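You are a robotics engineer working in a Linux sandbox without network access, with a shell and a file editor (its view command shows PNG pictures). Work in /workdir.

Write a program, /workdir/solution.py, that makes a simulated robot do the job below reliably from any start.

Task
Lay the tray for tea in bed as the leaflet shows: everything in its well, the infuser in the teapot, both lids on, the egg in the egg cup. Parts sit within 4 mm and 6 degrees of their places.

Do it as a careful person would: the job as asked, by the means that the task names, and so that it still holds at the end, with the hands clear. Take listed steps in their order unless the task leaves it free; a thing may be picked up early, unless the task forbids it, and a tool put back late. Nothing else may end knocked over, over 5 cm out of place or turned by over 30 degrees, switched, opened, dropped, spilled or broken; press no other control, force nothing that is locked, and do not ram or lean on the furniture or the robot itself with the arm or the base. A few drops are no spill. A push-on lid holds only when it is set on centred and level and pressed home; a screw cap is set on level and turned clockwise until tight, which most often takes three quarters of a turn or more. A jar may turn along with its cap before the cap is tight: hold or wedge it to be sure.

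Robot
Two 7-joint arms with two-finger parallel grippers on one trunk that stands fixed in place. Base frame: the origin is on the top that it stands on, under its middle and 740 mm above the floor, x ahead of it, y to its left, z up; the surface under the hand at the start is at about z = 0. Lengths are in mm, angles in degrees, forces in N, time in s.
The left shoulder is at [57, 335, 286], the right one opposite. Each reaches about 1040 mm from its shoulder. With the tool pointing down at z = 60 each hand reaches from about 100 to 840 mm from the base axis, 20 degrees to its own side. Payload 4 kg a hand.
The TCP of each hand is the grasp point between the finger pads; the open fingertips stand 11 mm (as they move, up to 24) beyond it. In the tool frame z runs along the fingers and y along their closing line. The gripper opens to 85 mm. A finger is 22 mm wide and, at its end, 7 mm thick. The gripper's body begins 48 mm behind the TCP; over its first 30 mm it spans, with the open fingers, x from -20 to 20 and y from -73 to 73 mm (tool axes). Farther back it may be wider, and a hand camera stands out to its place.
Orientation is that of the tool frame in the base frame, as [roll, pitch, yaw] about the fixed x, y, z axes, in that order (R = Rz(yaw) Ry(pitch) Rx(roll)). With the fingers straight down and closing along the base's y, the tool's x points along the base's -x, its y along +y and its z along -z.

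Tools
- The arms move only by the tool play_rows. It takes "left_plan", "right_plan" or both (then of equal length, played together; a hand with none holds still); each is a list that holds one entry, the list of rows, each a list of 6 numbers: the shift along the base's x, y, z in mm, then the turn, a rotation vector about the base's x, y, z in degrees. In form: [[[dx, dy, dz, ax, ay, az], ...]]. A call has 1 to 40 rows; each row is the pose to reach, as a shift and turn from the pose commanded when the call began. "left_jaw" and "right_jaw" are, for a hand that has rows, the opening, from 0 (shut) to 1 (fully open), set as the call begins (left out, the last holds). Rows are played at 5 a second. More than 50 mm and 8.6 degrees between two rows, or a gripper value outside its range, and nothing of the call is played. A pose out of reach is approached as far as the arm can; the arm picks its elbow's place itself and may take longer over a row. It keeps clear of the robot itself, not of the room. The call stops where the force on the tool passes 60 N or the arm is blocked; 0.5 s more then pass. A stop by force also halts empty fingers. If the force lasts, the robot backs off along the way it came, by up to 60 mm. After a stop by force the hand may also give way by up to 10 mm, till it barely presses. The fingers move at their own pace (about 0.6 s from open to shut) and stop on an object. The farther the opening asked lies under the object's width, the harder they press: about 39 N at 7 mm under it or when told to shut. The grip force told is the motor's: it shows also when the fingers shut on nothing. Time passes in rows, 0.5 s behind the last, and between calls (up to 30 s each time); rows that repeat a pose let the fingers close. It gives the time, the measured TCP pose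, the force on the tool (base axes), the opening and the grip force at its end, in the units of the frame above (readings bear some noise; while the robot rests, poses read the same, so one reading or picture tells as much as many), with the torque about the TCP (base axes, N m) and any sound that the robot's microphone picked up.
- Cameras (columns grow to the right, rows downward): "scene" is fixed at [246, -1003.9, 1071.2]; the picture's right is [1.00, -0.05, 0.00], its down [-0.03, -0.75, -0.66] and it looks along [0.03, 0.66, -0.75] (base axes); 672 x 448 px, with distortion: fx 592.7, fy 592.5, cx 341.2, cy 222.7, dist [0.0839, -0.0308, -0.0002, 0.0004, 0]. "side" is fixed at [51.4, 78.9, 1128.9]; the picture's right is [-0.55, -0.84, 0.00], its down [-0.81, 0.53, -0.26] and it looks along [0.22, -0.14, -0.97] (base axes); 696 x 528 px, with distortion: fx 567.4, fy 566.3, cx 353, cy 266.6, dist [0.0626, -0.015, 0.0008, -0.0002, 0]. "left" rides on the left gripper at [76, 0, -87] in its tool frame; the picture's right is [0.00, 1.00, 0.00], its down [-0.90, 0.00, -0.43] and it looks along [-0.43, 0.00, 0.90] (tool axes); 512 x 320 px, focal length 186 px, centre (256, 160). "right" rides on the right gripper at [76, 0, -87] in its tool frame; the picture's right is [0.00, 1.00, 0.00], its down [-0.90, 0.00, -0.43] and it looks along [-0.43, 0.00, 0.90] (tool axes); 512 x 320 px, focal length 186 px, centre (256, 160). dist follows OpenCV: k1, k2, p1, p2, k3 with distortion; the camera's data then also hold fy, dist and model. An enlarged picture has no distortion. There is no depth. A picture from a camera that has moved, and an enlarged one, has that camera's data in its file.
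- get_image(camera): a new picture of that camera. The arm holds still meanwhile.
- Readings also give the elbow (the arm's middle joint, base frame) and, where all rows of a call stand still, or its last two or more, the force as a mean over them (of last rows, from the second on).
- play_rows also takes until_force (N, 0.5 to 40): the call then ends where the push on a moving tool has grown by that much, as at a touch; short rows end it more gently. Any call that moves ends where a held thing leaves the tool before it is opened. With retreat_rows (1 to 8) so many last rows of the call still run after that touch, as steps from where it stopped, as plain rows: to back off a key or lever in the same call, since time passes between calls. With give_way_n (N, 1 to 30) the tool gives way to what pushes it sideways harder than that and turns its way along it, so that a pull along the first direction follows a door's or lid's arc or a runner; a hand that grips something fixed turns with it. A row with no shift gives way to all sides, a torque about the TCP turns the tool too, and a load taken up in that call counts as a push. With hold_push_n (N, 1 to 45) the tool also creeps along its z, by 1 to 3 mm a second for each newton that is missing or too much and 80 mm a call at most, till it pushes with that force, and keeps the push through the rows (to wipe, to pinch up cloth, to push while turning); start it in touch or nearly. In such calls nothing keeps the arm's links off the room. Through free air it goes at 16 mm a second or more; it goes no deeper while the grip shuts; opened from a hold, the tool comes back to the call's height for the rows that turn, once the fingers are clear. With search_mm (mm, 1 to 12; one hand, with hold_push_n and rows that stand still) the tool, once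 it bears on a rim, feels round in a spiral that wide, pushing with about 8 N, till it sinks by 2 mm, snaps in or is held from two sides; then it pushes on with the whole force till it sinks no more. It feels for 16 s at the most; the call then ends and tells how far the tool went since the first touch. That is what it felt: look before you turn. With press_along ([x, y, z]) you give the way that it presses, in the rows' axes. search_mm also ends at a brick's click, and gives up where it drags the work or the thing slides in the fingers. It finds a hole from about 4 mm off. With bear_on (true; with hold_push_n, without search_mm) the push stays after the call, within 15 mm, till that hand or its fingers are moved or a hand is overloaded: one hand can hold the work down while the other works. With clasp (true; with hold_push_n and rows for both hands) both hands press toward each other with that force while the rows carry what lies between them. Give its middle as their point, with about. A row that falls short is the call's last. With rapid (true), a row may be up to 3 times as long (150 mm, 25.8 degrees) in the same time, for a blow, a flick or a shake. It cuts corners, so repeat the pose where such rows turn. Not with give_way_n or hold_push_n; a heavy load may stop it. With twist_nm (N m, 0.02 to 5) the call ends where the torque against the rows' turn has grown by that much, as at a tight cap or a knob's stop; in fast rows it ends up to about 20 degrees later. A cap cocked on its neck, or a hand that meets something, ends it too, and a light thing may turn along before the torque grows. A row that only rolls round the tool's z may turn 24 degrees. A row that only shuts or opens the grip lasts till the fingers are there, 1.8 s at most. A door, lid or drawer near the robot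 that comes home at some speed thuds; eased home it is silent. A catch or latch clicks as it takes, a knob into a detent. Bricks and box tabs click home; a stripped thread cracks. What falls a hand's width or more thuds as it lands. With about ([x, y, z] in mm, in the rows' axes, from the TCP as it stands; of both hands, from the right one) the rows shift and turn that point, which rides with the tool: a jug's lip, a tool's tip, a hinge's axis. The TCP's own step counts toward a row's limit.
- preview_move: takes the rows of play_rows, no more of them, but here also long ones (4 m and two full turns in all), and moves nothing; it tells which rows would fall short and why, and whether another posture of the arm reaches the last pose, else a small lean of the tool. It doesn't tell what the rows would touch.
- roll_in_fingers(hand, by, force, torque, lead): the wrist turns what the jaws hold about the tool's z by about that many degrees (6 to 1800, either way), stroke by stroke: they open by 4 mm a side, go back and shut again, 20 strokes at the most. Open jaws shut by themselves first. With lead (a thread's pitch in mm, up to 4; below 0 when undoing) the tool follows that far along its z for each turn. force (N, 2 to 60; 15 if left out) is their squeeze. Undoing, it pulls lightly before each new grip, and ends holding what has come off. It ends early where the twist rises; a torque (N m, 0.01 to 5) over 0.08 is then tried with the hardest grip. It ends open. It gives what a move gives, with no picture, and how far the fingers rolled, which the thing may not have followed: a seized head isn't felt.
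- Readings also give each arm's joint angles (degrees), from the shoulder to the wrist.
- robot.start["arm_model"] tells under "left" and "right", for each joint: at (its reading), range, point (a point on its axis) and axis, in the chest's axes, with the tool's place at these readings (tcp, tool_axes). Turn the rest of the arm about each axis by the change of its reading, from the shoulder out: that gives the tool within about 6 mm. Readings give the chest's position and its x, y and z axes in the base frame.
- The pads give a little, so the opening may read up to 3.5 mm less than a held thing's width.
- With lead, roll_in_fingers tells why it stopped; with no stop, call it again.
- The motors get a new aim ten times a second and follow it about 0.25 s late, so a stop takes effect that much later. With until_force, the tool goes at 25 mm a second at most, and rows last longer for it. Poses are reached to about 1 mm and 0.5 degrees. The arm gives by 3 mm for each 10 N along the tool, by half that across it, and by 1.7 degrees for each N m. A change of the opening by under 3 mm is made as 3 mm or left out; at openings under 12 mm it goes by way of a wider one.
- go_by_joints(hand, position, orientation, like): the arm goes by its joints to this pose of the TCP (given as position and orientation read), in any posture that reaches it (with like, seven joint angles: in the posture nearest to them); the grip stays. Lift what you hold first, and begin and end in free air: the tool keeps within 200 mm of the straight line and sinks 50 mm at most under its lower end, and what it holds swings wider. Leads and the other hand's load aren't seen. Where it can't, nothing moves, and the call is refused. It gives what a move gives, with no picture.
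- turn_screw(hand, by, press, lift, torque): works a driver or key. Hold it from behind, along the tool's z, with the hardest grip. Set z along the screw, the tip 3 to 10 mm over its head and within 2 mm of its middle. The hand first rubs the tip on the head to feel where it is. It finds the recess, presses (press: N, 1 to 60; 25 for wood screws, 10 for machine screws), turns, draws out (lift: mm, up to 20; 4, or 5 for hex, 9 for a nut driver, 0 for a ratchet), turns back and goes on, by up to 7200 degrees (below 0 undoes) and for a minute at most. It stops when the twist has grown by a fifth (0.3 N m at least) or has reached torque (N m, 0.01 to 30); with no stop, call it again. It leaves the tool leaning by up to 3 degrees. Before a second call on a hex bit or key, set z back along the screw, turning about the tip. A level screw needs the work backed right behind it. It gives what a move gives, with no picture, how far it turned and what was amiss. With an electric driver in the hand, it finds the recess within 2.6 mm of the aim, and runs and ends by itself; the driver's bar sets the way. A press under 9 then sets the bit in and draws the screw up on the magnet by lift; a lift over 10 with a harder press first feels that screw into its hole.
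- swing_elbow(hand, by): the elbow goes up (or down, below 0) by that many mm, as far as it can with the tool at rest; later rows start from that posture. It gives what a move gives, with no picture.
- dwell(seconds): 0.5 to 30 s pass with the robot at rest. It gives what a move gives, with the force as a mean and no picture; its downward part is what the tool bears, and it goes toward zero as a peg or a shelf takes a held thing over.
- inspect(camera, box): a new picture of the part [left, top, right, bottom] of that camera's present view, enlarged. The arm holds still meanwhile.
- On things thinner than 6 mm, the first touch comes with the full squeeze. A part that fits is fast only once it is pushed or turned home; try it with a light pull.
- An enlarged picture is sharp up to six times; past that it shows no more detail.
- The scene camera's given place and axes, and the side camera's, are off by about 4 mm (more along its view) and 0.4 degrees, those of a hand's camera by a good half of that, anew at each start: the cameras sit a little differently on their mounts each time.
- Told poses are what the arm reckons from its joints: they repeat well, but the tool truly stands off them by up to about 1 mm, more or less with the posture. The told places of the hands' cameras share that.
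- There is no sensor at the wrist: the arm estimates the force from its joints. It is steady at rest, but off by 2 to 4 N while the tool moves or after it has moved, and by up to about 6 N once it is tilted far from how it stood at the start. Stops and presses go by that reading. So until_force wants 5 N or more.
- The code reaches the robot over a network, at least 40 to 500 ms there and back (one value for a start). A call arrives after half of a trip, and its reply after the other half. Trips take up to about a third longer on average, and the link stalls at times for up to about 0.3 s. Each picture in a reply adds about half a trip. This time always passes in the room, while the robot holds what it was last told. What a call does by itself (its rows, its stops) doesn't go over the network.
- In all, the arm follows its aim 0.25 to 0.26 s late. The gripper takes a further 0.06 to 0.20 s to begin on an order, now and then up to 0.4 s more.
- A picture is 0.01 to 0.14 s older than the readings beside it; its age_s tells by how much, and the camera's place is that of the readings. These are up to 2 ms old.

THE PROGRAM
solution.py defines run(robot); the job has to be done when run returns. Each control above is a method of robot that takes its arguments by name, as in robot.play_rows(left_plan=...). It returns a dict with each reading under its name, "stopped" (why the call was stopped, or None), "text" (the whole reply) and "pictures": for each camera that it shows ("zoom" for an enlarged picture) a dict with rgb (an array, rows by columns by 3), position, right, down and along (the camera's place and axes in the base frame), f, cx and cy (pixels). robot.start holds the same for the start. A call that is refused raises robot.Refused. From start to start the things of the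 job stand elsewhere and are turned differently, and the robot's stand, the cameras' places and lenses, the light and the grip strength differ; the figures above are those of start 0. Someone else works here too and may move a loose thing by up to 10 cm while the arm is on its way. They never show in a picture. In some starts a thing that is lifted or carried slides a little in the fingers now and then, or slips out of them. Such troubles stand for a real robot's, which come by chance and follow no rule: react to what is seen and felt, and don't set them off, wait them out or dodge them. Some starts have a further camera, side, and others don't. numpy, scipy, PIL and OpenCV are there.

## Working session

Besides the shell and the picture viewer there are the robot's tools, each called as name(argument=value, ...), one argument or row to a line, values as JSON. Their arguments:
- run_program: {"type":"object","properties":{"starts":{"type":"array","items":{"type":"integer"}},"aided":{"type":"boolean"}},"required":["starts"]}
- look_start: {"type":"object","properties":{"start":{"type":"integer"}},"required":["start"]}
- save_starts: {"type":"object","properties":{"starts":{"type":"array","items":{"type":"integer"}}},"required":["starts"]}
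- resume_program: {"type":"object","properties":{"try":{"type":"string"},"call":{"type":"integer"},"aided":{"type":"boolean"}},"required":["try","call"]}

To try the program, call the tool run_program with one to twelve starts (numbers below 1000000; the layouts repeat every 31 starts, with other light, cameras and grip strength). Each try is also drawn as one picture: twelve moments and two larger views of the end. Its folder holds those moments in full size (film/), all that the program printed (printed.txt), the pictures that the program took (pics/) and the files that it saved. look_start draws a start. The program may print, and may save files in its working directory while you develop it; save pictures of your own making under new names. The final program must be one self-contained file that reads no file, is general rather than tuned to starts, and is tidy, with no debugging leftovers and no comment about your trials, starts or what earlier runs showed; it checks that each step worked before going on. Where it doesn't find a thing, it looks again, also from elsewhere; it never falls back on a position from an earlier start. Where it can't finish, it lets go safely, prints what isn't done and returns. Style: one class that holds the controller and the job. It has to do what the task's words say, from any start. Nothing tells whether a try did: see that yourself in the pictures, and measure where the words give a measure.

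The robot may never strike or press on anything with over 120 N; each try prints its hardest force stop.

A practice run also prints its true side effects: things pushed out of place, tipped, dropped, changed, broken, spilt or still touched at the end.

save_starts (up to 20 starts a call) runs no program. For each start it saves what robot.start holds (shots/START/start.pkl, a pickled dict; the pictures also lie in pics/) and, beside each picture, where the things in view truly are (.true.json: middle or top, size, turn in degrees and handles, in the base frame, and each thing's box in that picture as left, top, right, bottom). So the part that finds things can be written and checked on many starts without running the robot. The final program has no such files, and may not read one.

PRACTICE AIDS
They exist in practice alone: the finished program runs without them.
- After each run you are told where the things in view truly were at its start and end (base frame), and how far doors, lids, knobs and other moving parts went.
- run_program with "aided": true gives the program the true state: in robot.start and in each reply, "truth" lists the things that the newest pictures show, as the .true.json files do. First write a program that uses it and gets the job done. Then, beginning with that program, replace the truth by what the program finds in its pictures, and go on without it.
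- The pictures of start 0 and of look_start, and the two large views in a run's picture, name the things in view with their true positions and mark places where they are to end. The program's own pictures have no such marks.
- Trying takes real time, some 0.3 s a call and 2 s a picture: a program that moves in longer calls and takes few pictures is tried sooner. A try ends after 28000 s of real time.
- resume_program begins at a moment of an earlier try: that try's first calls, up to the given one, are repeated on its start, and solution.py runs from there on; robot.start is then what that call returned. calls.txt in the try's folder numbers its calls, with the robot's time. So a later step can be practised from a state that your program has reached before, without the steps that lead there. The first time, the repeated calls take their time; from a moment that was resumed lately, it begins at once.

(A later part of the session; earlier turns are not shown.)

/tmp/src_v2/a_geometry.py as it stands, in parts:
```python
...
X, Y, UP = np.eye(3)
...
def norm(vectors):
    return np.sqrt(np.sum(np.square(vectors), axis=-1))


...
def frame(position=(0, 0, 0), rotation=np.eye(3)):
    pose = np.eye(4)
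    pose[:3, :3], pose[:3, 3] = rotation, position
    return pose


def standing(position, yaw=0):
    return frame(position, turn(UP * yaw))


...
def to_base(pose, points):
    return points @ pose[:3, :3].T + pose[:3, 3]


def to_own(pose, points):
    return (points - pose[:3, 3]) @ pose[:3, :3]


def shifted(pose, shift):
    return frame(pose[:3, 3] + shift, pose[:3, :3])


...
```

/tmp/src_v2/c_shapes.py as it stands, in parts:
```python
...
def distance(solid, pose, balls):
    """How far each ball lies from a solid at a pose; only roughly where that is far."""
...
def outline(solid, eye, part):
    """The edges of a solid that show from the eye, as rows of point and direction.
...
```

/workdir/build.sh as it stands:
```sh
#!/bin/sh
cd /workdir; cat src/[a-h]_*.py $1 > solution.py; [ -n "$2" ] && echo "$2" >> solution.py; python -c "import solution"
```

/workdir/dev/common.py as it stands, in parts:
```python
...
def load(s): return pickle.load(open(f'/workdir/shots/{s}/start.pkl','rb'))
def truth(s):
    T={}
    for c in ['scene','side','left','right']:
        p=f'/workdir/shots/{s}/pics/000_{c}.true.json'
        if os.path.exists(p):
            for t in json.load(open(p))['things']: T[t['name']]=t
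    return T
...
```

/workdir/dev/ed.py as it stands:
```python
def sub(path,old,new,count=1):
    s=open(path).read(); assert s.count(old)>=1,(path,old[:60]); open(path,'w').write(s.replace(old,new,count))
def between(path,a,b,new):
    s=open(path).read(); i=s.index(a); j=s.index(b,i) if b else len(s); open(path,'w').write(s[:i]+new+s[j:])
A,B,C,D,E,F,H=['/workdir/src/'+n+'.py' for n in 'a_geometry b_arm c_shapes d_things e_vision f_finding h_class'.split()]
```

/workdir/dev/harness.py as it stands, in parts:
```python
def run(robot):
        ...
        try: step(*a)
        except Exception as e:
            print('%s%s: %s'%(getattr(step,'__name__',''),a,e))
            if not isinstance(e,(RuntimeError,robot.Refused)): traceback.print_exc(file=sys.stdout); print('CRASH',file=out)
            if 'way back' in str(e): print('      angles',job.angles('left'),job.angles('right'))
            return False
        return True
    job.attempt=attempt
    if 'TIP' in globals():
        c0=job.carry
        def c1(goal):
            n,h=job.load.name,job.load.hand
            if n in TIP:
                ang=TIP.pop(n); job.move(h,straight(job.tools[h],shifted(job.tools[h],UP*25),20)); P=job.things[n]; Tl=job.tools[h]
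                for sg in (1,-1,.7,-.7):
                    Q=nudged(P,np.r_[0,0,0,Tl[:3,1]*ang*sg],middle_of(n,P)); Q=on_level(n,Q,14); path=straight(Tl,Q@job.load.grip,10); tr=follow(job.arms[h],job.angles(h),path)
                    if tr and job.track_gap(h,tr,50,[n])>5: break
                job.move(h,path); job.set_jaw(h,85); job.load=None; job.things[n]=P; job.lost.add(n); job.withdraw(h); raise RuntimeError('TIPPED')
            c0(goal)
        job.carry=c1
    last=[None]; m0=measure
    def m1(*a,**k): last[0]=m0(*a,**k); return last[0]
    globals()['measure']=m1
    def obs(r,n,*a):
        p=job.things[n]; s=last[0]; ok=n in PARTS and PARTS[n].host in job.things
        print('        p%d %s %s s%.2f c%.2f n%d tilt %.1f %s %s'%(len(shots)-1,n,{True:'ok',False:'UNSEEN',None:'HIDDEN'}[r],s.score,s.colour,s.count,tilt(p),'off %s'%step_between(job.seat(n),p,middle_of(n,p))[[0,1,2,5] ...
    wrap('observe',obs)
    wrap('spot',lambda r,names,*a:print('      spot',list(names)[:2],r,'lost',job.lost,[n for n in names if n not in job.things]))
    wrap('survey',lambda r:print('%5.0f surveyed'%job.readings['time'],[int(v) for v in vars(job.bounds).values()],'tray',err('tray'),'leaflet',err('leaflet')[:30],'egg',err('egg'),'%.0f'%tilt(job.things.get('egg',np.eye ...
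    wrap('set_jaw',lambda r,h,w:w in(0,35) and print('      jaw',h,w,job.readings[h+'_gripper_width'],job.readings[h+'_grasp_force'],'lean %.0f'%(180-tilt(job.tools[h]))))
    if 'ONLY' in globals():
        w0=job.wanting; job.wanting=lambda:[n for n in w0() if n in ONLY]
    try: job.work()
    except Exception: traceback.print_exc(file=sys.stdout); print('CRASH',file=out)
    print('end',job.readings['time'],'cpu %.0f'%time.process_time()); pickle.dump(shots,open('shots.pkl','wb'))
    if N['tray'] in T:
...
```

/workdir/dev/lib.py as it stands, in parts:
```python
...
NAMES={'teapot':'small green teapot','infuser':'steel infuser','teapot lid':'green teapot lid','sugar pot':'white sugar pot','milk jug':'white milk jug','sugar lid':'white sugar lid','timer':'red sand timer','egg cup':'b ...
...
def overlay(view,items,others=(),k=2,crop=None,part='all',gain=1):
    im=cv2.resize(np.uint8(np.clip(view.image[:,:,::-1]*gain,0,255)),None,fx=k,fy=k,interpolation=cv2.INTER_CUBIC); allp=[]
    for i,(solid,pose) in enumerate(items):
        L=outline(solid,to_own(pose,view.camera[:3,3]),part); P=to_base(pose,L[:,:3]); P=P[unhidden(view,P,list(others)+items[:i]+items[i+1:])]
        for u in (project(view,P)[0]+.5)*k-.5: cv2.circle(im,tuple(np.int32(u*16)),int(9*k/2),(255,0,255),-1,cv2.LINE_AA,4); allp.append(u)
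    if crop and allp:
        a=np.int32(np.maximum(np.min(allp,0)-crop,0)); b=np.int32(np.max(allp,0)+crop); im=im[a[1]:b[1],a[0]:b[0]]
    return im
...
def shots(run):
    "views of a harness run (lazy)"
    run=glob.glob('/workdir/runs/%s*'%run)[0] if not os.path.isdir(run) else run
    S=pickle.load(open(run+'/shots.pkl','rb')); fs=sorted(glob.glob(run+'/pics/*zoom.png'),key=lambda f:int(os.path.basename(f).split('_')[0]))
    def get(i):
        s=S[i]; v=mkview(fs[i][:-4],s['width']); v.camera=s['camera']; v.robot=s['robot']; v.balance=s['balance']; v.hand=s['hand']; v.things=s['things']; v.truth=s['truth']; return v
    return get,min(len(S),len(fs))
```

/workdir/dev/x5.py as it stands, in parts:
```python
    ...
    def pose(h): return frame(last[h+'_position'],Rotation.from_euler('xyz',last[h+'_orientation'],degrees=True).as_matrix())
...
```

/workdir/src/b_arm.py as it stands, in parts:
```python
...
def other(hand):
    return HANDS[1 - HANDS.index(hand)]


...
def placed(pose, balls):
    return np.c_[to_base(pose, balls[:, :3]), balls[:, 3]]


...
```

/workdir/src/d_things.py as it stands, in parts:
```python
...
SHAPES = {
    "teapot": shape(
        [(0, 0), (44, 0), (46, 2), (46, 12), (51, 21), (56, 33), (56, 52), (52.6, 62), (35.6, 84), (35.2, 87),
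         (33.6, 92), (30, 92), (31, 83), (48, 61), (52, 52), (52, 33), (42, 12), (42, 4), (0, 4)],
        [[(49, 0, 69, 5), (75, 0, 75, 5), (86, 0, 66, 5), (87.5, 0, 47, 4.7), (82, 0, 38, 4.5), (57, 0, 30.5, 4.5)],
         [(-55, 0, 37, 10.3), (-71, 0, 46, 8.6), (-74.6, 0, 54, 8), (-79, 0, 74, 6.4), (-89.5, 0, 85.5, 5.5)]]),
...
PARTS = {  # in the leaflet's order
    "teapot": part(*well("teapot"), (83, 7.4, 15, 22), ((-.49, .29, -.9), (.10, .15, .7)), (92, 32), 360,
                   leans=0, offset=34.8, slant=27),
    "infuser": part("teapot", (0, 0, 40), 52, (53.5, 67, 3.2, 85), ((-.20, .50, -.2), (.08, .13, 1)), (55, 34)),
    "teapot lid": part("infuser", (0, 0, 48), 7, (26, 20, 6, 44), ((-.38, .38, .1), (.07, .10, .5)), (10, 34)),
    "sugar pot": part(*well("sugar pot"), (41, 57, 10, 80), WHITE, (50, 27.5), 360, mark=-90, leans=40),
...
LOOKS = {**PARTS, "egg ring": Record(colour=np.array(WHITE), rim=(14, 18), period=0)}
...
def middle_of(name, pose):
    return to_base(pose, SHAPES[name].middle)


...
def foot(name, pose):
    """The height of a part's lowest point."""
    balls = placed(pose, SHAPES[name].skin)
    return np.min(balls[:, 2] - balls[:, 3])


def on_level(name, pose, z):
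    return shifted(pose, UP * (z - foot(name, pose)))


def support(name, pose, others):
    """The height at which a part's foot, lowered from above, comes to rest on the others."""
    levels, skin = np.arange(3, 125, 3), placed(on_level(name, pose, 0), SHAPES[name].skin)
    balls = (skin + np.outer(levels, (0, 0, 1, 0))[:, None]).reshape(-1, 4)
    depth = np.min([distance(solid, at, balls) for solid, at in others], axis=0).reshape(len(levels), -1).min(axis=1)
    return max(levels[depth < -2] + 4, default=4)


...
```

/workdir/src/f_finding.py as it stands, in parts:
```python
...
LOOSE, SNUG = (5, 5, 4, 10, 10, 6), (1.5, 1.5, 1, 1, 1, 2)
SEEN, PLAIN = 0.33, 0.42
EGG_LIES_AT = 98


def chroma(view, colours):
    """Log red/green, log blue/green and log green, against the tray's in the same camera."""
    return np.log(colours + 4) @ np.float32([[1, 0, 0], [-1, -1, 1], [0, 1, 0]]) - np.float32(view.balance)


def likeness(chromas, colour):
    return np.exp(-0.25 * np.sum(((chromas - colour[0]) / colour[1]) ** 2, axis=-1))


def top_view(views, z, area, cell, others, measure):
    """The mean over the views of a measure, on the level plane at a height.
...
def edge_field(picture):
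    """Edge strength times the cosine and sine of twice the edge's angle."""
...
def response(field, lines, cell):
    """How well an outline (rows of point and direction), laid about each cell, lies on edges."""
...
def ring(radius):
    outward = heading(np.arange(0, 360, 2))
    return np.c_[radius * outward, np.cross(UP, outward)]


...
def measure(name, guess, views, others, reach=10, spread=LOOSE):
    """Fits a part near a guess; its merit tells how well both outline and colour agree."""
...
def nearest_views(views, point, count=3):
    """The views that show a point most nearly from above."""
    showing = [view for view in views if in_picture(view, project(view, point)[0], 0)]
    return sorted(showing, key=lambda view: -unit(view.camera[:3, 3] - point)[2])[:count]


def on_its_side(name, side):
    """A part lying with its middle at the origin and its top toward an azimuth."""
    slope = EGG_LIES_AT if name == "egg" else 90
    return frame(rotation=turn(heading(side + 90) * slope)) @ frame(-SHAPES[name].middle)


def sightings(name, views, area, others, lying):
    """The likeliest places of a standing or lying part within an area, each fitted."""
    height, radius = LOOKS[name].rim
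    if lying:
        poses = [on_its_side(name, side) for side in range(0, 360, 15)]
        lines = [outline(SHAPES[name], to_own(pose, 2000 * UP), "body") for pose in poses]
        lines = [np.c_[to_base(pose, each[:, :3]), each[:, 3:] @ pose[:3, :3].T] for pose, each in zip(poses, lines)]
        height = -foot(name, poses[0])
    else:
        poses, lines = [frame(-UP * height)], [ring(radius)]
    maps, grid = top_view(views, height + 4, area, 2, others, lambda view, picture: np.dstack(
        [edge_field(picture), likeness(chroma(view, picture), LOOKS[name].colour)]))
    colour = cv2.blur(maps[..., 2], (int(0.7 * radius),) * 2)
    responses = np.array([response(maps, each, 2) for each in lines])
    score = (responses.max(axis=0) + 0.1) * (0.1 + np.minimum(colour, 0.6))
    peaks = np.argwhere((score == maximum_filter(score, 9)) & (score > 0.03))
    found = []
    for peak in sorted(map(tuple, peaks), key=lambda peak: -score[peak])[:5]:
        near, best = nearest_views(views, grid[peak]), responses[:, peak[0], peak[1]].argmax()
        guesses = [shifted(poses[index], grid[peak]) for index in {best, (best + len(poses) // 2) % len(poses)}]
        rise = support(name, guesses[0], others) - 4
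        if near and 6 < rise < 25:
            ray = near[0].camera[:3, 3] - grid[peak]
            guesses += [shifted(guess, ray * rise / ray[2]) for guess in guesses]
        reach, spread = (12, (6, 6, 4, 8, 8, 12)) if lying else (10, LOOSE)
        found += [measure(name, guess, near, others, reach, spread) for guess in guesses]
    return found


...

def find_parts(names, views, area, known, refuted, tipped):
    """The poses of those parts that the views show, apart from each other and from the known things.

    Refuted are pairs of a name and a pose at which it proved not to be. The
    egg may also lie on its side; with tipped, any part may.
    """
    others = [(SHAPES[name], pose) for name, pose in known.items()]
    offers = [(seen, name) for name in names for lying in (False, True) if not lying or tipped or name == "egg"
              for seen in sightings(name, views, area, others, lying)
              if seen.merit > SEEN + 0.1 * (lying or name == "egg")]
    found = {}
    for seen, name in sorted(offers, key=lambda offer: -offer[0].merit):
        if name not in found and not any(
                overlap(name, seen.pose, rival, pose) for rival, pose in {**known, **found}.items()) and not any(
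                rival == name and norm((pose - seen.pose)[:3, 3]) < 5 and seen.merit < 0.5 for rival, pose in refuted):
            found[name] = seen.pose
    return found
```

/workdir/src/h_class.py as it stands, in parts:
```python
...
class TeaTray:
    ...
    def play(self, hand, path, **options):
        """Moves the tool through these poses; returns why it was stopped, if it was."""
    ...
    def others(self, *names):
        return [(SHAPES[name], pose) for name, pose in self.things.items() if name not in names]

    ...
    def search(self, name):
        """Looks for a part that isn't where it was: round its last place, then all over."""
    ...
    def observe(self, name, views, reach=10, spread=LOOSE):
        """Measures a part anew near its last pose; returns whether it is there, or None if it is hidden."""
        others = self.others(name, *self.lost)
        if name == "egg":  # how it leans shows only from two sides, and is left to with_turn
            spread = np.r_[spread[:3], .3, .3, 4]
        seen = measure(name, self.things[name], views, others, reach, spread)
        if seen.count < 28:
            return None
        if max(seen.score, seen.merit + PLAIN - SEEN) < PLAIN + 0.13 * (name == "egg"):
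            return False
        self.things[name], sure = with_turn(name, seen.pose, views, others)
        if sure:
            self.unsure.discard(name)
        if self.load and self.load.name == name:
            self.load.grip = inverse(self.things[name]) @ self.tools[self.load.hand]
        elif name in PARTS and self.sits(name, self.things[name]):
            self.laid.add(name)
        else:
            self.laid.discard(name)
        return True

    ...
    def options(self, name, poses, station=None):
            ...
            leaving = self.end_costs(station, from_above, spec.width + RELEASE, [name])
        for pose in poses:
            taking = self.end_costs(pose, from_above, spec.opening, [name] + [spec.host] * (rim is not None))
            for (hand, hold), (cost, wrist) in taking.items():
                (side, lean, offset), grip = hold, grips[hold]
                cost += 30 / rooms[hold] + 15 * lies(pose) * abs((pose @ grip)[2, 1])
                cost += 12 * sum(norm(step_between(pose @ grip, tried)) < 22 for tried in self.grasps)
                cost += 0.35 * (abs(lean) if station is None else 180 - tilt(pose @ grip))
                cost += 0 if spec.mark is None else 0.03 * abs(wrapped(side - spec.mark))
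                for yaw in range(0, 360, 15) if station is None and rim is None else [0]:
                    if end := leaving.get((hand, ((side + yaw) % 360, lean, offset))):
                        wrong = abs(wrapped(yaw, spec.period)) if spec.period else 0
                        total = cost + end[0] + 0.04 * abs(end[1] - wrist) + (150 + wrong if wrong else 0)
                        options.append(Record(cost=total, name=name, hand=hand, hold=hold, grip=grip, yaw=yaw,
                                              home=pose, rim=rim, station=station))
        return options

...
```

```bash
cd /workdir && awk '/lay sugar lid$/{f=1} f' runs/027_start15/log.txt | head -24 | cut -c1-170;  awk '/lay egg$/{f=1} f' runs/027_start10/log.txt | head -24 | cut -c1-170; awk '/lay egg$/{f=1} f' runs/027_start5/log.txt | head -62 | cut -c1-150
```

```text
  304 #147 p66 lay sugar lid
  313 #151 p66 pick sugar lid right (45, 10, 0) yaw 60
        p67 sugar lid ok s0.68 c0.88 n138 tilt 0.7 [217.  272.6   8. ] ERR [ 0.2  0.6 -0.5] yaw -0.0 ttilt 0 
        p68 sugar lid ok s0.64 c0.89 n140 tilt 0.4 [217.1 272.6   8.4] ERR [ 0.2  0.6 -0.1] yaw -0.0 ttilt 0 
        p69 sugar lid ok s0.67 c0.90 n124 tilt 0.2 [217.2 272.6   8.6] ERR [0.2 0.7 0.1] yaw 0.0 ttilt 0 
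      jaw right 0 19.7 36.3 lean 10
  324 #159 p70 carry 
  329 #160 p70 put 
        p71 sugar lid ok s0.70 c0.88 n94 tilt 3.3 off [ 3.6  1.9 64.8 59.9] ERR [0.6 0.7 1.1] yaw -0.0 ttilt 3 
        p71 sugar pot ok s0.81 c0.74 n99 tilt 0.1 off [-0.3  0.2  0.2  0.1] ERR [-0.2  0.2  0.8] yaw 0.1 ttilt 0 
      ! #163 stopped in row 5 (right hand): the held thing left the tool; the commanded pose is now the 
lay('sugar lid',): the right arm was stopped: stopped in row 5 (right hand): the held thing left the tool; the commanded pose is now the measured one
  333 #163 p72 recover 
      jaw right 0 0.0 29.8 lean 13
  335 #165 p72 lay sugar lid
  335 #165 p72 search sugar lid
      spot ['sugar lid'] False lost {'sugar lid'} []
      spot ['sugar lid'] False lost {'sugar lid'} []
      spot ['sugar lid'] False lost {'sugar lid'} []
lay('sugar lid',): it wasn't found
  472 #222 p98 recover 
  472 #222 p98 lay timer
  488 #225 p98 pick timer left (15, -10, 0) yaw 0
        p99 timer ok s0.68 c0.77 n177 tilt 0.2 [278.6 267.    8.2] ERR [-0.5 -0.1  0.2] yaw -0.5 ttilt 0 
  337 #223 p98 lay egg
  337 #223 p98 study egg
        p98 egg ok s0.79 c0.73 n74 tilt 1.2 [308.2 418.7   5.7] ERR [ 1.6 -0.7 -2.3] yaw -0.0 ttilt 0 ?
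        p99 egg ok s0.64 c0.72 n147 tilt 1.2 [308.2 418.2   6.5] ERR [ 1.  -0.3 -1.5] yaw -0.0 ttilt 0 
  352 #230 p100 pick egg left (0, 0, 0) yaw 15
        p101 egg ok s0.77 c0.79 n65 tilt 1.1 [308.2 418.2   7. ] ERR [ 1.  -0.3 -1. ] yaw 0.0 ttilt 0 
        p102 egg ok s0.79 c0.53 n71 tilt 1.0 [308.1 418.4   7. ] ERR [ 1.  -0.1 -1. ] yaw -0.0 ttilt 0 
        p103 egg ok s0.74 c0.32 n70 tilt 1.0 [308.4 418.    7.1] ERR [ 1.3 -0.6 -0.9] yaw -0.0 ttilt 0 
      jaw left 35 40.4 12.6 lean 1
  361 #238 p104 carry 
      ! #239 stopped in row 7 (left hand): the held thing left the tool; the commanded pose is now the  
lay('egg',): the left arm was stopped: stopped in row 7 (left hand): the held thing left the tool; the commanded pose is now the measured one
  362 #239 p104 recover 
      jaw left 35 34.8 0.0 lean 1
  363 #240 p104 lay egg
  363 #240 p104 search egg
  371 #247 p107 study egg
        p107 egg ok s0.75 c0.73 n75 tilt 2.1 [306.1 417.9   6.4] ERR [ 1.8 -0.4 -1.7] yaw 0.0 ttilt 0 ?
        p108 egg ok s0.73 c0.73 n148 tilt 0.4 [306.2 419.1   7.2] ERR [ 1.1  0.2 -0.8] yaw -0.0 ttilt 0 
  386 #256 p109 pick egg left (330, 0, 0) yaw 15
        p110 egg ok s0.78 c0.85 n63 tilt 0.4 [306.3 418.8   7.1] ERR [ 1.2 -0.1 -0.9] yaw 0.0 ttilt 0 
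        p111 egg ok s0.81 c0.65 n71 tilt 0.3 [306.2 418.7   7.4] ERR [ 1.1 -0.2 -0.6] yaw -0.0 ttilt 0 
        p112 egg ok s0.76 c0.50 n72 tilt 0.3 [306.6 418.5   7.6] ERR [ 1.5 -0.4 -0.4] yaw -0.0 ttilt 0 
      jaw left 35 40.8 13.1 lean 1
  354 #219 p96 lay egg
  354 #219 p96 study egg
        p96 egg ok s0.89 c0.69 n72 tilt 1.8 [152.1 346.   -0.3] ERR [ 0.3  0.2 -0.3] yaw 0.0 ttilt 0 ?
        p97 egg ok s0.70 c0.57 n145 tilt 1.4 [151.6 345.9  -0.6] ERR [-0.   0.4 -0.6] yaw -0.0 ttilt 0 
  365 #224 p98 pick egg left (345, -40, 0) yaw 315
        p99 egg ok s0.89 c0.60 n75 tilt 1.3 [151.6 345.7  -0.5] ERR [ 0.   0.2 -0.5] yaw 0.0 ttilt 0 
        p100 egg ok s0.71 c0.25 n71 tilt 1.3 [151.2 346.   -0.8] ERR [-0.4  0.5 -0.8] yaw 0.0 ttilt 0 
        p101 egg ok s0.75 c0.15 n62 tilt 1.3 [150.8 346.   -0.6] ERR [-0.7  0.6 -0.6] yaw -0.0 ttilt 0 
      jaw left 35 41.2 32.8 lean 41
  374 #232 p102 carry 
  380 #233 p102 put 
        p103 egg ok s0.87 c0.19 n34 tilt 0.4 off [  1.2  -0.2  94.8 -45.2] ERR [ 1.7  0.9 -1.5] yaw -0.0 ttilt 1 
        p103 egg cup ok s0.73 c0.59 n204 tilt 0.4 off [ 0.3 -0.4 -0.1 14.8] ERR [-0.7 -0.5 -1.2] yaw 0.0 ttilt 0 
        p105 egg ok s0.83 c0.18 n40 tilt 0.4 off [ -0.1   0.4  30.3 -45.1] ERR [ 0.7  1.1 -1.4] yaw 0.0 ttilt 2 
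        p105 egg cup ok s0.62 c0.56 n187 tilt 0.5 off [ 0.7 -0.5 -0.3 14.8] ERR [-0.8 -0.4 -1.4] yaw -0.0 ttilt 0 
      ! #239 stopped in row 13 (left hand): the force on the tool changed by as much as was asked; the  
        p106 egg HIDDEN s0.90 c0.19 n25 tilt 0.1 off [ -0.2  -0.3  12.4 -45. ] ERR [ 0.9  0.7 -0.4] yaw -0.0 ttilt 1 
  387 #240 p107 release 
        p107 egg UNSEEN s0.36 c0.62 n54 tilt 0.1 off [ -0.2  -0.3  12.4 -45. ] ERR [-4.1  0.7 11.6] yaw -0.0 ttilt 22 ?
  390 #243 p108 lay egg
  390 #243 p108 search egg
  400 #250 p111 study egg
        p111 egg ok s0.80 c0.69 n51 tilt 20.3 off [  1.6  -3.9  -1.7 -46.1] ERR [-0.4 -0.1 -1. ] yaw 0.0 ttilt 22 ?
        p112 egg ok s0.75 c0.68 n98 tilt 21.4 off [  1.6  -3.8  -1.9 -44.1] ERR [-0.4 -0.  -1.2] yaw -0.0 ttilt 22 
  416 #258 p113 pick egg right (60, 0, 0) yaw 0 RIM
        p114 egg ok s0.77 c0.56 n48 tilt 21.4 off [  1.8  -3.1  -1.1 -41.9] ERR [-1.   0.4 -0.6] yaw -0.0 ttilt 22 
        p115 egg ok s0.82 c0.52 n51 tilt 21.4 off [  1.8  -3.3  -0.6 -39.8] ERR [-1.2  0.1 -0.2] yaw 0.0 ttilt 22 
        p116 egg ok s0.84 c0.35 n50 tilt 21.3 off [  1.9  -3.2  -0.9 -38.1] ERR [-1.1  0.1 -0.4] yaw 0.0 ttilt 22 
      jaw right 35 41.2 38.0 lean 0
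  425 #266 p117 carry 
  427 #267 p117 put 
        p118 egg ok s0.69 c0.37 n49 tilt 0.0 off [ -0.3  -0.2  58.9 -38.2] ERR [-1.4 -0.3 -0.9] yaw 0.0 ttilt 2 
        p118 egg cup ok s0.70 c0.61 n162 tilt 0.1 off [ 0.1 -0.2  0.2 14.9] ERR [-0.8  0.9 -0.8] yaw 0.0 ttilt 0 
        p120 egg ok s0.67 c0.37 n51 tilt 0.0 off [ -1.   -0.   30.3 -38.1] ERR [-0.6 -0.6 -1. ] yaw 0.0 ttilt 2 
        p120 egg cup ok s0.74 c0.54 n124 tilt 0.2 off [ 0.  -0.3  0.  14.9] ERR [-0.8  0.9 -0.7] yaw 0.0 ttilt 0 
      ! #273 stopped in row 14 (right hand): the force on the tool changed by as much as was asked; the 
        p121 egg ok s0.64 c0.30 n35 tilt 0.1 off [  0.7  -0.1   7.  -38.1] ERR [-1.1 -1.4 -1.2] yaw 0.0 ttilt 2 
  433 #274 p122 release 
        p122 egg ok s0.50 c0.63 n64 tilt 0.1 off [ -1.8   7.6   3.8 -38.1] ERR [-1.8  5.   3.6] yaw 0.0 ttilt 18 ?
  435 #277 p123 lay egg
  435 #277 p123 study egg
        p123 egg ok s0.49 c0.64 n73 tilt 0.2 off [ -6.1  10.    1.4 -38.1] ERR [-6.7  4.3  1.2] yaw -0.0 ttilt 18 ?
        p124 egg UNSEEN s0.40 c0.68 n135 tilt 0.2 off [ -6.1  10.    1.4 -38.1] ERR [-6.7  4.3  1.2] yaw -0.0 ttilt 18 ?
lay('egg',): the egg isn't where it was
  443 #283 p125 recover 
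  443 #283 p125 lay egg
  443 #283 p125 search egg
  451 #289 p128 study egg
        p128 egg ok s0.70 c0.74 n46 tilt 16.5 off [ -4.7   4.8   0.  -37.8] ERR [-2.1  1.4  0.1] yaw 0.0 ttilt 18 ?
        p129 egg ok s0.68 c0.60 n90 tilt 18.3 off [ -4.    4.1  -0.8 -36.4] ERR [-1.1  1.2 -0.8] yaw 0.0 ttilt 18 
  466 #298 p130 pick egg right (30, 0, 0) yaw 0 RIM
        p131 egg ok s0.85 c0.66 n61 tilt 18.3 off [ -4.5   3.7  -1.7 -40.6] ERR [-1.3 -0.1 -1.3] yaw -0.0 ttilt 18 
        p132 egg ok s0.78 c0.60 n62 tilt 18.3 off [ -4.6   4.   -1.9 -42.7] ERR [-1.5 -0.2 -1.5] yaw -0.0 ttilt 18 
        p133 egg ok s0.78 c0.40 n53 tilt 18.3 off [ -4.5   4.2  -1.7 -43.3] ERR [-1.6 -0.1 -1.4] yaw 0.0 ttilt 18 
      jaw right 35 38.8 20.9 lean 0
  474 #306 p134 carry 
  475 #307 p134 put 
        p135 egg ok s0.69 c0.28 n52 tilt 0.4 off [ -1.4  -0.8  58.8 -43.3] ERR [-2.1 -0.  -1.3] yaw 0.0 ttilt 0 
        p135 egg cup ok s0.70 c0.55 n192 tilt 0.2 off [-2.1 -0.1 -0.  15. ] ERR [ 0.   1.4 -0.5] yaw 0.0 ttilt 0 
        p137 egg ok s0.75 c0.26 n52 tilt 0.3 off [  0.7   0.4  30.9 -42.7] ERR [-2.1 -0.1 -1.1] yaw -0.0 ttilt 1 
        p137 egg cup ok s0.69 c0.53 n154 tilt 0.3 off [-2.3 -0.2 -0.3 15. ] ERR [ 0.   1.4 -0.4] yaw -0.0 ttilt 0 
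      ! #313 stopped in row 17 (right hand): the force on the tool changed by as much as was asked; the 
```

```bash
cd /workdir && cat > /tmp/t4.py <<'E'
exec(open('/workdir/dev/lib.py').read())
import re
res={}
for run in sorted(glob.glob('/workdir/runs/02[67]_*')):
    get,N=shots(run); L=open(run+'/log.txt').read().split('\n')
    for child in('infuser','teapot lid','sugar lid','egg'):
        host=PARTS[child].host
        for who,tag in((host,'absent'),(child,'there')):
            idx=[int(re.search(r'p(\d+)',l)[1]) for a,l in zip(L,L[1:]) if a.rstrip().endswith('release') and re.match(r'\s+p\d+ %s ok'%who,l)]
            if not idx or idx[-1]+1>=N: continue
            i=idx[-1]; v=get(i); th=get(i+1).things
            seat=th[host]@frame(PARTS[child].seat); others=[(SHAPES[n],p) for n,p in th.items() if n!=child]
            s=measure(child,seat,[v],others,16,2*np.array(LOOSE))
            res.setdefault((child,tag),[]).append('%.2f/%.2f'%(s.score,s.merit))
for k,v in res.items(): print(k,' '.join(v))
E
python /tmp/t4.py
```

```text
('infuser', 'absent') 0.23/0.06 0.22/0.05 0.36/0.15 0.40/0.17 0.36/0.12 0.40/0.17 0.32/0.12 0.21/0.05 0.31/0.08 0.39/0.19 0.28/0.07 0.42/0.16 0.31/0.07 0.30/0.08
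('infuser', 'there') 0.70/0.70 0.72/0.72 0.74/0.74 0.66/0.66 0.79/0.79 0.70/0.70 0.64/0.64 0.78/0.78 0.84/0.84 0.76/0.76 0.76/0.76 0.69/0.69 0.72/0.72 0.71/0.71
('teapot lid', 'absent') 0.32/0.12 0.53/0.24 0.36/0.12 0.27/0.10 0.27/0.14 0.33/0.12 0.45/0.19 0.10/0.04 0.08/0.03 0.24/0.09 0.39/0.13 0.26/0.10 0.30/0.10 0.35/0.12
('teapot lid', 'there') 0.48/0.48 0.47/0.47 0.54/0.54 0.61/0.61 0.54/0.54 0.53/0.53 0.48/0.48 0.53/0.53 0.52/0.52 0.53/0.53 0.63/0.63 0.54/0.54 0.52/0.52 0.54/0.54
('sugar lid', 'absent') 0.20/0.20 0.28/0.28 0.31/0.31 0.30/0.30 0.20/0.20 0.32/0.32 0.29/0.29 0.32/0.32 0.30/0.30 0.24/0.24 0.43/0.43 0.25/0.25 0.19/0.19 0.22/0.22
('sugar lid', 'there') 0.67/0.67 0.57/0.57 0.59/0.59 0.61/0.61 0.65/0.65 0.61/0.61 0.61/0.61 0.61/0.61 0.59/0.59 0.66/0.66 0.67/0.67 0.70/0.70 0.61/0.61
('egg', 'absent') 0.67/0.13 0.67/0.13 0.74/0.15 0.69/0.14 0.67/0.13 0.62/0.12 0.75/0.15 0.73/0.15 0.78/0.16 0.60/0.13 0.77/0.15 0.74/0.15 0.75/0.15 0.70/0.14
('egg', 'there') 0.82/0.82 0.83/0.83 0.86/0.86 0.81/0.81 0.00/0.00 0.91/0.91 0.84/0.84 0.91/0.91 0.78/0.78 0.89/0.89 0.78/0.78 0.73/0.73 0.73/0.73 0.82/0.82
```

```bash
cd /workdir && python - <<'E'
exec(open('/workdir/dev/ed.py').read())
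between(F,'def sightings','def find_parts','''def sightings(name, views, area, others, lying, level):
    """The likeliest places, each fitted, of a part that stands or lies within an area at about this level."""
    height, radius = LOOKS[name].rim
    if lying:
        poses = [on_its_side(name, side) for side in range(0, 360, 15)]
        lines = [outline(SHAPES[name], to_own(pose, 2000 * UP), "body") for pose in poses]
        lines = [np.c_[to_base(pose, each[:, :3]), each[:, 3:] @ pose[:3, :3].T] for pose, each in zip(poses, lines)]
        height = -foot(name, poses[0])
    else:
        poses, lines = [frame(-UP * height)], [ring(radius)]
    maps, grid = top_view(views, height + level, area, 2, others, lambda view, picture: np.dstack(
        [edge_field(picture), likeness(chroma(view, picture), LOOKS[name].colour)]))
    colour = cv2.blur(maps[..., 2], (int(0.7 * radius),) * 2)
    responses = np.array([response(maps, each, 2) for each in lines])
    score = (responses.max(axis=0) + 0.1) * (0.1 + np.minimum(colour, 0.6))
    peaks = np.argwhere((score == maximum_filter(score, 9)) & (score > 0.03))
    found = []
    for peak in sorted(map(tuple, peaks), key=lambda peak: -score[peak])[:5]:
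        near, best = nearest_views(views, grid[peak]), responses[:, peak[0], peak[1]].argmax()
        guesses = [shifted(poses[index], grid[peak]) for index in {best, (best + len(poses) // 2) % len(poses)}]
        rise = support(name, guesses[0], others) - level
        if not near or rise < -25:
            continue
        if 6 < abs(rise) < 25:
            ray = near[0].camera[:3, 3] - grid[peak]
            guesses += [shifted(guess, ray * rise / ray[2]) for guess in guesses]
        reach, spread = (12, (6, 6, 4, 8, 8, 12)) if lying else (10, LOOSE)
        found += [measure(name, guess, near, others, reach, spread) for guess in guesses]
    return found


def overlap(name, pose, rival, rival_pose):
    """Whether two things would stand in each other."""
    if rival not in LOOKS:
        return distance(SHAPES[rival], rival_pose, np.r_[middle_of(name, pose), 0][None])[0] < 6
    apart = middle_of(name, pose) - middle_of(rival, rival_pose)
    return ({name, rival} != {"egg", "egg ring"} and norm(apart[:2]) < 0.7 * (LOOKS[name].rim[1] + LOOKS[rival].rim[1])
            and apart[2] < 0.85 * SHAPES[rival].middle[2] + 4)


''')
sub(F,'''    egg may also lie on its side; with tipped, any part may.
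''','''    egg may also lie on its side; a fallen part may, too, and on top of others.
''')
sub(F,'def find_parts(names, views, area, known, refuted, tipped):','def find_parts(names, views, area, known, refuted, fallen):')
sub(F,'''    offers = [(seen, name) for name in names for lying in (False, True) if not lying or tipped or name == "egg"
              for seen in sightings(name, views, area, others, lying)
              if seen.merit > SEEN + 0.1 * (lying or name == "egg")]
''','''    offers = [(seen, name) for name, lying, level in product(names, (False, True), LEVELS if fallen else LEVELS[:1])
              if not lying or fallen or name == "egg" for seen in sightings(name, views, area, others, lying, level)
              if seen.merit > SEEN + 0.1 * (lying or name == "egg" or level > LEVELS[0])]
''')
sub(F,'EGG_LIES_AT = 98\n','EGG_LIES_AT = 98\nLEVELS = 4, 28, 52, 74, 98  # the top and its boards, and the heights of the things on it\n')
s=open(H).read().replace('tipped','fallen'); open(H,'w').write(s)
sub(H,'''        if max(seen.score, seen.merit + PLAIN - SEEN) < PLAIN + 0.13 * (name == "egg"):
            return False
''','''        if max(seen.score, seen.merit + PLAIN - SEEN) < PLAIN or (name == "egg" and (seen.score < 0.55 or seen.colour < 0.05)
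                                                                  and seen.merit < 0.46):
            return False
''')
sub(H,'''                cost += 0 if spec.mark is None else''','''                cost += 0 if rim is None else 150 * abs(grip[2, 1])
                cost += 0 if spec.mark is None else''')
s=open('dev/harness.py').read()
i=s.index("    if 'TIP' in globals():"); k=s.index("    last=[None]")
s=s[:i]+'''    if 'DROP' in globals():
        rng=np.random.default_rng(int(abs(robot.start['right_position'][0]*10))+globals().get('SEED',0)); mv=job.move; when={n:rng.uniform(0,1) for n in rng.permutation(DROP)[:globals().get('NDROP',4)]}; stage=[0]
        print('DROPS',when)
        def mv1(h,path):
            n=job.load.name if job.load else None
            if n in when and len(path)>1:
                u=when[n]
                if u>.72: when[n]=-(u-.72)/.28
                else:
                    k=int(len(path)*(abs(u) if u<0 else u/.72)); k=min(max(k,1),len(path)-1); del when[n]; mv(h,path[:k])
                    job.play(h,path[k:k+3],**{h+'_jaw':min(1,(PARTS[n].width+16)/85)}); job.play(h,[job.tools[h]]*3); raise RuntimeError('DROPPED at %s'%job.things[n][:3,3].round())
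            mv(h,path)
        job.move=mv1
'''+s[k:]
s=s.replace("""print('      spot',list(names)[:2],r,'lost',job.lost,[n for n in names if n not in job.things])""","""print('      spot',list(names)[:2],r,'lost',job.lost,[n for n in names if n not in job.things],[(T[N[n]]['centre'],T[N[n]].get('tilt',0)) for n in list(names)[:1] if N.get(n) in T])""")
open('dev/harness.py','w').write(s)
E
cat > /tmp/t5.py <<'E'
exec(open('/workdir/dev/lib.py').read())
get,N=shots('027_start15'); V=[get(i) for i in (72,73,74)]; th=V[0].things; n='sugar lid'; c=th[n][:3,3]
known={k:p for k,p in th.items() if k!=n}; t=time.time()
f=find_parts([n],V,np.r_[c[:2]-190,c[:2]+190],known,[],True); print(f,time.time()-t,V[2].truth[NAMES[n]])
E
python /tmp/t5.py
```

```text
{} 5.595329284667969 {'name': 'white sugar lid', 'centre': [367.0, -133.0, 72.0], 'size': [58.0, 58.0, 31.0], 'yaw': 70.0, 'tilt': 0, 'foot_top_z': [56.0, 87.0]}
```

```bash
cd /workdir && cat >> /tmp/t5.py <<'E'
others=[(SHAPES[k],p) for k,p in known.items()]
for lv in LEVELS:
    print(lv,[(s.pose[:3,3].round(),round(s.score,2),round(s.merit,2)) for s in sightings(n,V,np.r_[c[:2]-190,c[:2]+190],others,False,lv) if s.merit>.25])
P=standing((367,-133,56)); s=measure(n,P,V,others); print(s.pose[:3,3],s.score,s.merit, [k for k,p in known.items() if overlap(n,P,k,p)])
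cv2.imwrite('/tmp/o.png',np.hstack([cv2.resize(overlay(v,[(SHAPES[n],P)],others,k=3,crop=60),(400,400)) for v in V]))
E
python /tmp/t5.py
```

```text
{} 6.00540566444397 {'name': 'white sugar lid', 'centre': [367.0, -133.0, 72.0], 'size': [58.0, 58.0, 31.0], 'yaw': 70.0, 'tilt': 0, 'foot_top_z': [56.0, 87.0]}
4 []
28 []
52 []
74 []
98 [(array([ 527., -183.,  101.]), np.float64(0.26), np.float64(0.26)), (array([ 531., -170.,   77.]), np.float64(0.29), np.float64(0.29))]
[ 367.05 -132.64   56.2 ] 0.6640078349747084 0.6640078349747084 []
```

View /tmp/o.png

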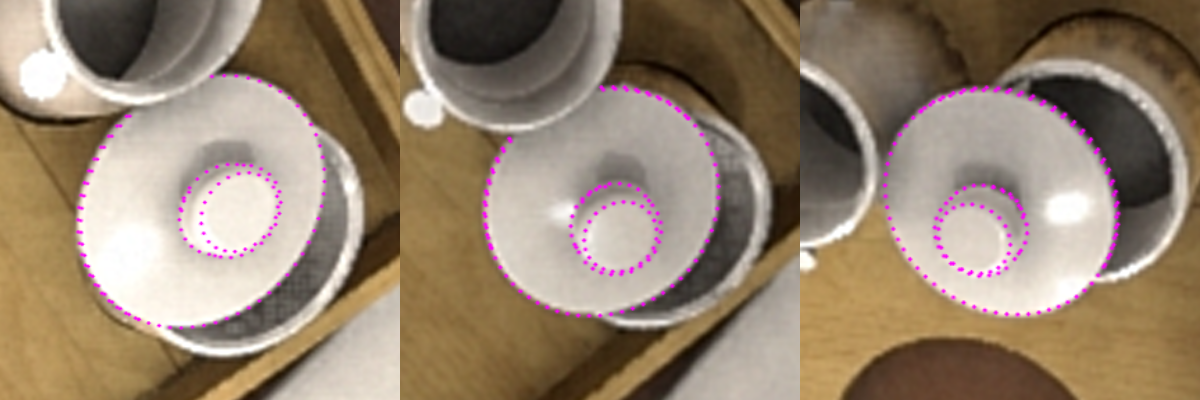

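```bash
cd /workdir && python - <<'E'
exec(open('/workdir/dev/ed.py').read())
between(D,'def support','def finger_room','''def support(name, pose, others):
    """The height at which a part's foot, lowered from above, comes to rest on the others."""
    levels, pose = np.arange(4, 125, 3), on_level(name, pose, 0)
    skin, middle = placed(pose, SHAPES[name].skin), middle_of(name, pose)
    skin[:, :2] += 0.12 * (middle[:2] - skin[:, :2])
    balls = (skin + np.outer(levels, (0, 0, 1, 0))[:, None]).reshape(-1, 4)
    depth = np.min([distance(solid, at, balls) for solid, at in others], axis=0).reshape(len(levels), -1).min(axis=1)
    return max(levels[depth < 0] + 1, default=4)


''')
E
cat >> /tmp/t5.py <<'E'
print(support(n,P,others),support(n,standing((290,-30,0)),others),support(n,standing((100,-130,0)),others))
E
python /tmp/t5.py
```

```text
{'sugar lid': array([[   1.  ,    0.  ,   -0.  ,  367.06],
       [   0.  ,    1.  ,    0.01, -132.65],
       [   0.  ,   -0.01,    1.  ,   56.12],
       [   0.  ,    0.  ,    0.  ,    1.  ]])} 7.36116099357605 {'name': 'white sugar lid', 'centre': [367.0, -133.0, 72.0], 'size': [58.0, 58.0, 31.0], 'yaw': 70.0, 'tilt': 0, 'foot_top_z': [56.0, 87.0]}
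4 []
28 []
52 [(array([ 367., -133.,   56.]), np.float64(0.67), np.float64(0.67))]
74 [(array([ 372., -135.,   67.]), np.float64(0.32), np.float64(0.32)), (array([ 367., -133.,   56.]), np.float64(0.66), np.float64(0.66))]
98 [(array([ 367., -133.,   56.]), np.float64(0.66), np.float64(0.66)), (array([371., -82.,  72.]), np.float64(0.25), np.float64(0.25))]
[ 367.05 -132.64   56.2 ] 0.6640078349747084 0.6640078349747084 []
56 14 4
```

```bash
cd /workdir && ./build.sh dev/harness.py "DROP=list(PARTS); NDROP=6"
```

```text
(no output)
```

run_program(
  starts=[19,22,24,26],
  aided=true,
)

```text
start 19: the program ran to its end; ended at 1396 s after 601 calls; force stops 0; side effects: none; picture: runs/028_start19/film.png
truly, at the start (base frame, mm): bamboo bed tray middle [313.0, -15.0, 18.0], turned -90.0 degrees; small green teapot middle [389.0, -277.0, 54.0], turned 12.0 degrees; yellow cup middle [413.0, 279.0, 42.0], turned -11.0 degrees; white milk jug middle [621.0, -398.0, 34.0], turned 56.0 degrees; white sugar pot middle [356.0, -486.0, 25.0], turned 170.0 degrees; blue egg cup middle [320.0, 237.0, 31.0], turned 177.0 degrees; red sand timer middle [314.0, 310.0, 47.0], turned -98.0 degrees; steel infuser middle [489.0, -481.0, 28.0], turned -89.0 degrees; green teapot lid middle [242.0, -436.0, 24.0], turned -143.0 degrees; white sugar lid middle [292.0, 377.0, 24.0], turned -4.0 degrees; boiled egg middle [377.0, 424.0, 27.0], turned 54.0 degrees; white egg board middle [324.0, 297.0, 10.0], turned -93.0 degrees; tea tray leaflet middle [613.0, -32.0, 133.0], turned -92.0 degrees; white china board middle [347.0, -320.0, 4.0], turned 12.0 degrees
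truly, at the end (base frame, mm): bamboo bed tray middle [313.0, -15.0, 18.0], turned -90.0 degrees; small green teapot middle [360.0, 46.0, 52.0], turned -90.0 degrees; yellow cup middle [288.0, 119.0, 57.0], turned -58.0 degrees; white milk jug middle [388.0, -83.0, 40.0], turned -90.0 degrees; white sugar pot middle [375.0, -151.0, 31.0], turned -90.0 degrees; blue egg cup middle [248.0, 15.0, 29.0], turned 148.0 degrees; red sand timer middle [230.0, 74.0, 30.0], turned -68.0 degrees; steel infuser middle [360.0, 46.0, 74.0], turned -13.0 degrees; green teapot lid middle [360.0, 46.0, 110.0], turned -51.0 degrees; white sugar lid middle [375.0, -151.0, 65.0], turned -93.0 degrees; boiled egg middle [268.0, 66.0, 34.0], turned -72.0 degrees; white egg board middle [324.0, 297.0, 10.0], turned -93.0 degrees; white china board middle [347.0, -320.0, 4.0], turned 12.0 degrees
['timer', 'egg', 'cup']

start 22: the program ran to its end; ended at 962 s after 506 calls; force stops 0; side effects: none; picture: runs/028_start22/film.png
truly, at the start (base frame, mm): bamboo bed tray middle [326.0, 38.0, 18.0], turned -89.0 degrees; small green teapot middle [389.0, -226.0, 54.0], turned 12.0 degrees; yellow cup middle [406.0, 358.0, 42.0], turned 179.0 degrees; white milk jug middle [470.0, -412.0, 34.0], turned -176.0 degrees; white sugar pot middle [593.0, -255.0, 25.0], turned -78.0 degrees; blue egg cup middle [303.0, 429.0, 31.0], turned 134.0 degrees; red sand timer middle [307.0, 309.0, 47.0], turned -47.0 degrees; steel infuser middle [209.0, -233.0, 36.0], turned 141.0 degrees; green teapot lid middle [272.0, -381.0, 24.0], turned 61.0 degrees; white sugar lid middle [224.0, 338.0, 24.0], turned 88.0 degrees; boiled egg middle [402.0, 470.0, 27.0], turned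 -42.0 degrees; tea tray leaflet middle [602.0, 40.0, 133.0], turned -90.0 degrees; white egg board middle [333.0, 349.0, 10.0], turned -91.0 degrees; white china board middle [347.0, -270.0, 4.0], turned 12.0 degrees; succulent middle [670.0, 565.0, 53.0], turned -160.0 degrees
truly, at the end (base frame, mm): bamboo bed tray middle [326.0, 38.0, 18.0], turned -89.0 degrees; small green teapot middle [371.0, 101.0, 52.0], turned -88.0 degrees; yellow cup middle [290.0, -50.0, 40.0], turned -88.0 degrees; white milk jug middle [402.0, -27.0, 40.0], turned -88.0 degrees; white sugar pot middle [391.0, -95.0, 31.0], turned -88.0 degrees; blue egg cup middle [259.0, 66.0, 29.0], turned 54.0 degrees; red sand timer middle [258.0, 151.0, 45.0], turned -89.0 degrees; steel infuser middle [368.0, 101.0, 74.0], turned -103.0 degrees; green teapot lid middle [370.0, 101.0, 110.0], turned 178.0 degrees; white sugar lid middle [391.0, -96.0, 65.0], turned 17.0 degrees; boiled egg middle [286.0, -59.0, 30.0], turned -170.0 degrees; white egg board middle [333.0, 349.0, 10.0], turned -91.0 degrees
['egg']

start 24: the program ran to its end; ended at 604 s after 375 calls; force stops 0; side effects: none; picture: runs/028_start24/film.png
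truly, at the start (base frame, mm): bamboo bed tray middle [316.0, -63.0, 18.0], turned -91.0 degrees; small green teapot middle [396.0, -341.0, 54.0], turned 14.0 degrees; yellow cup middle [390.0, 250.0, 42.0], turned 180.0 degrees; white milk jug middle [586.0, -312.0, 34.0], turned 26.0 degrees; white sugar pot middle [357.0, -448.0, 33.0], turned 14.0 degrees; blue egg cup middle [318.0, 180.0, 31.0], turned 180.0 degrees; red sand timer middle [288.0, 245.0, 47.0], turned 180.0 degrees; steel infuser middle [473.0, -530.0, 28.0], turned 27.0 degrees; green teapot lid middle [242.0, -499.0, 24.0], turned 26.0 degrees; white sugar lid middle [238.0, 185.0, 24.0], turned 180.0 degrees; boiled egg middle [263.0, 337.0, 35.0], turned -29.0 degrees; white china board middle [357.0, -386.0, 4.0], turned 14.0 degrees; tea tray leaflet middle [583.0, -24.0, 133.0], turned -94.0 degrees; white egg board middle [318.0, 240.0, 10.0], turned -90.0 degrees
truly, at the end (base frame, mm): bamboo bed tray middle [316.0, -63.0, 18.0], turned -91.0 degrees; small green teapot middle [364.0, -1.0, 52.0], turned -90.0 degrees; yellow cup middle [278.0, -150.0, 40.0], turned -91.0 degrees; white milk jug middle [541.0, -344.0, 22.0], turned -104.0 degrees; white sugar pot middle [377.0, -199.0, 31.0], turned -92.0 degrees; blue egg cup middle [249.0, -32.0, 29.0], turned 149.0 degrees; red sand timer middle [251.0, 52.0, 45.0], turned 149.0 degrees; steel infuser middle [363.0, -2.0, 74.0], turned 97.0 degrees; green teapot lid middle [362.0, -1.0, 110.0], turned 103.0 degrees; white sugar lid middle [377.0, -200.0, 65.0], turned 178.0 degrees; boiled egg middle [250.0, -33.0, 53.0], turned -94.0 degrees; white egg board middle [318.0, 240.0, 10.0], turned -90.0 degrees; white china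 board middle [357.0, -386.0, 4.0], turned 14.0 degrees
['milk jug']

start 26: the program ran to its end; ended at 3363 s after 1508 calls; force stops 0; side effects: none; picture: runs/028_start26/film.png
truly, at the start (base frame, mm): bamboo bed tray middle [313.0, -65.0, 18.0], turned -90.0 degrees; small green teapot middle [389.0, -326.0, 54.0], turned 12.0 degrees; yellow cup middle [390.0, 250.0, 42.0], turned 180.0 degrees; white milk jug middle [471.0, -407.0, 42.0], turned -78.0 degrees; white sugar pot middle [490.0, -518.0, 25.0], turned -141.0 degrees; blue egg cup middle [391.0, 364.0, 23.0], turned 168.0 degrees; red sand timer middle [281.0, 276.0, 47.0], turned -115.0 degrees; steel infuser middle [199.0, -374.0, 36.0], turned -56.0 degrees; green teapot lid middle [342.0, -558.0, 16.0], turned 107.0 degrees; white sugar lid middle [238.0, 185.0, 24.0], turned 180.0 degrees; boiled egg middle [192.0, 378.0, 27.0], turned -95.0 degrees; tea tray leaflet middle [590.0, -14.0, 133.0], turned -83.0 degrees; white china board middle [347.0, -370.0, 4.0], turned 12.0 degrees; white egg board middle [318.0, 240.0, 10.0], turned -90.0 degrees
truly, at the end (base frame, mm): bamboo bed tray middle [313.0, -65.0, 18.0], turned -90.0 degrees; small green teapot middle [360.0, -3.0, 52.0], turned -90.0 degrees; yellow cup middle [269.0, 9.0, 70.0], turned -163.0 degrees; white milk jug middle [388.0, -133.0, 40.0], turned -90.0 degrees; white sugar pot middle [375.0, -200.0, 31.0], turned -91.0 degrees; blue egg cup middle [246.0, -37.0, 29.0], turned 110.0 degrees; red sand timer middle [237.0, 83.0, 38.0], turned 171.0 degrees; steel infuser middle [132.0, -372.0, 30.0], turned -109.0 degrees; green teapot lid middle [342.0, -558.0, 16.0], turned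 107.0 degrees; white sugar lid middle [374.0, -200.0, 65.0], turned 135.0 degrees; boiled egg middle [342.0, -335.0, 27.0], turned -109.0 degrees; white egg board middle [318.0, 240.0, 10.0], turned -90.0 degrees; white china board middle [347.0, -370.0, 4.0], turned 12.0 degrees
['infuser', 'teapot lid', 'egg', 'cup']
```

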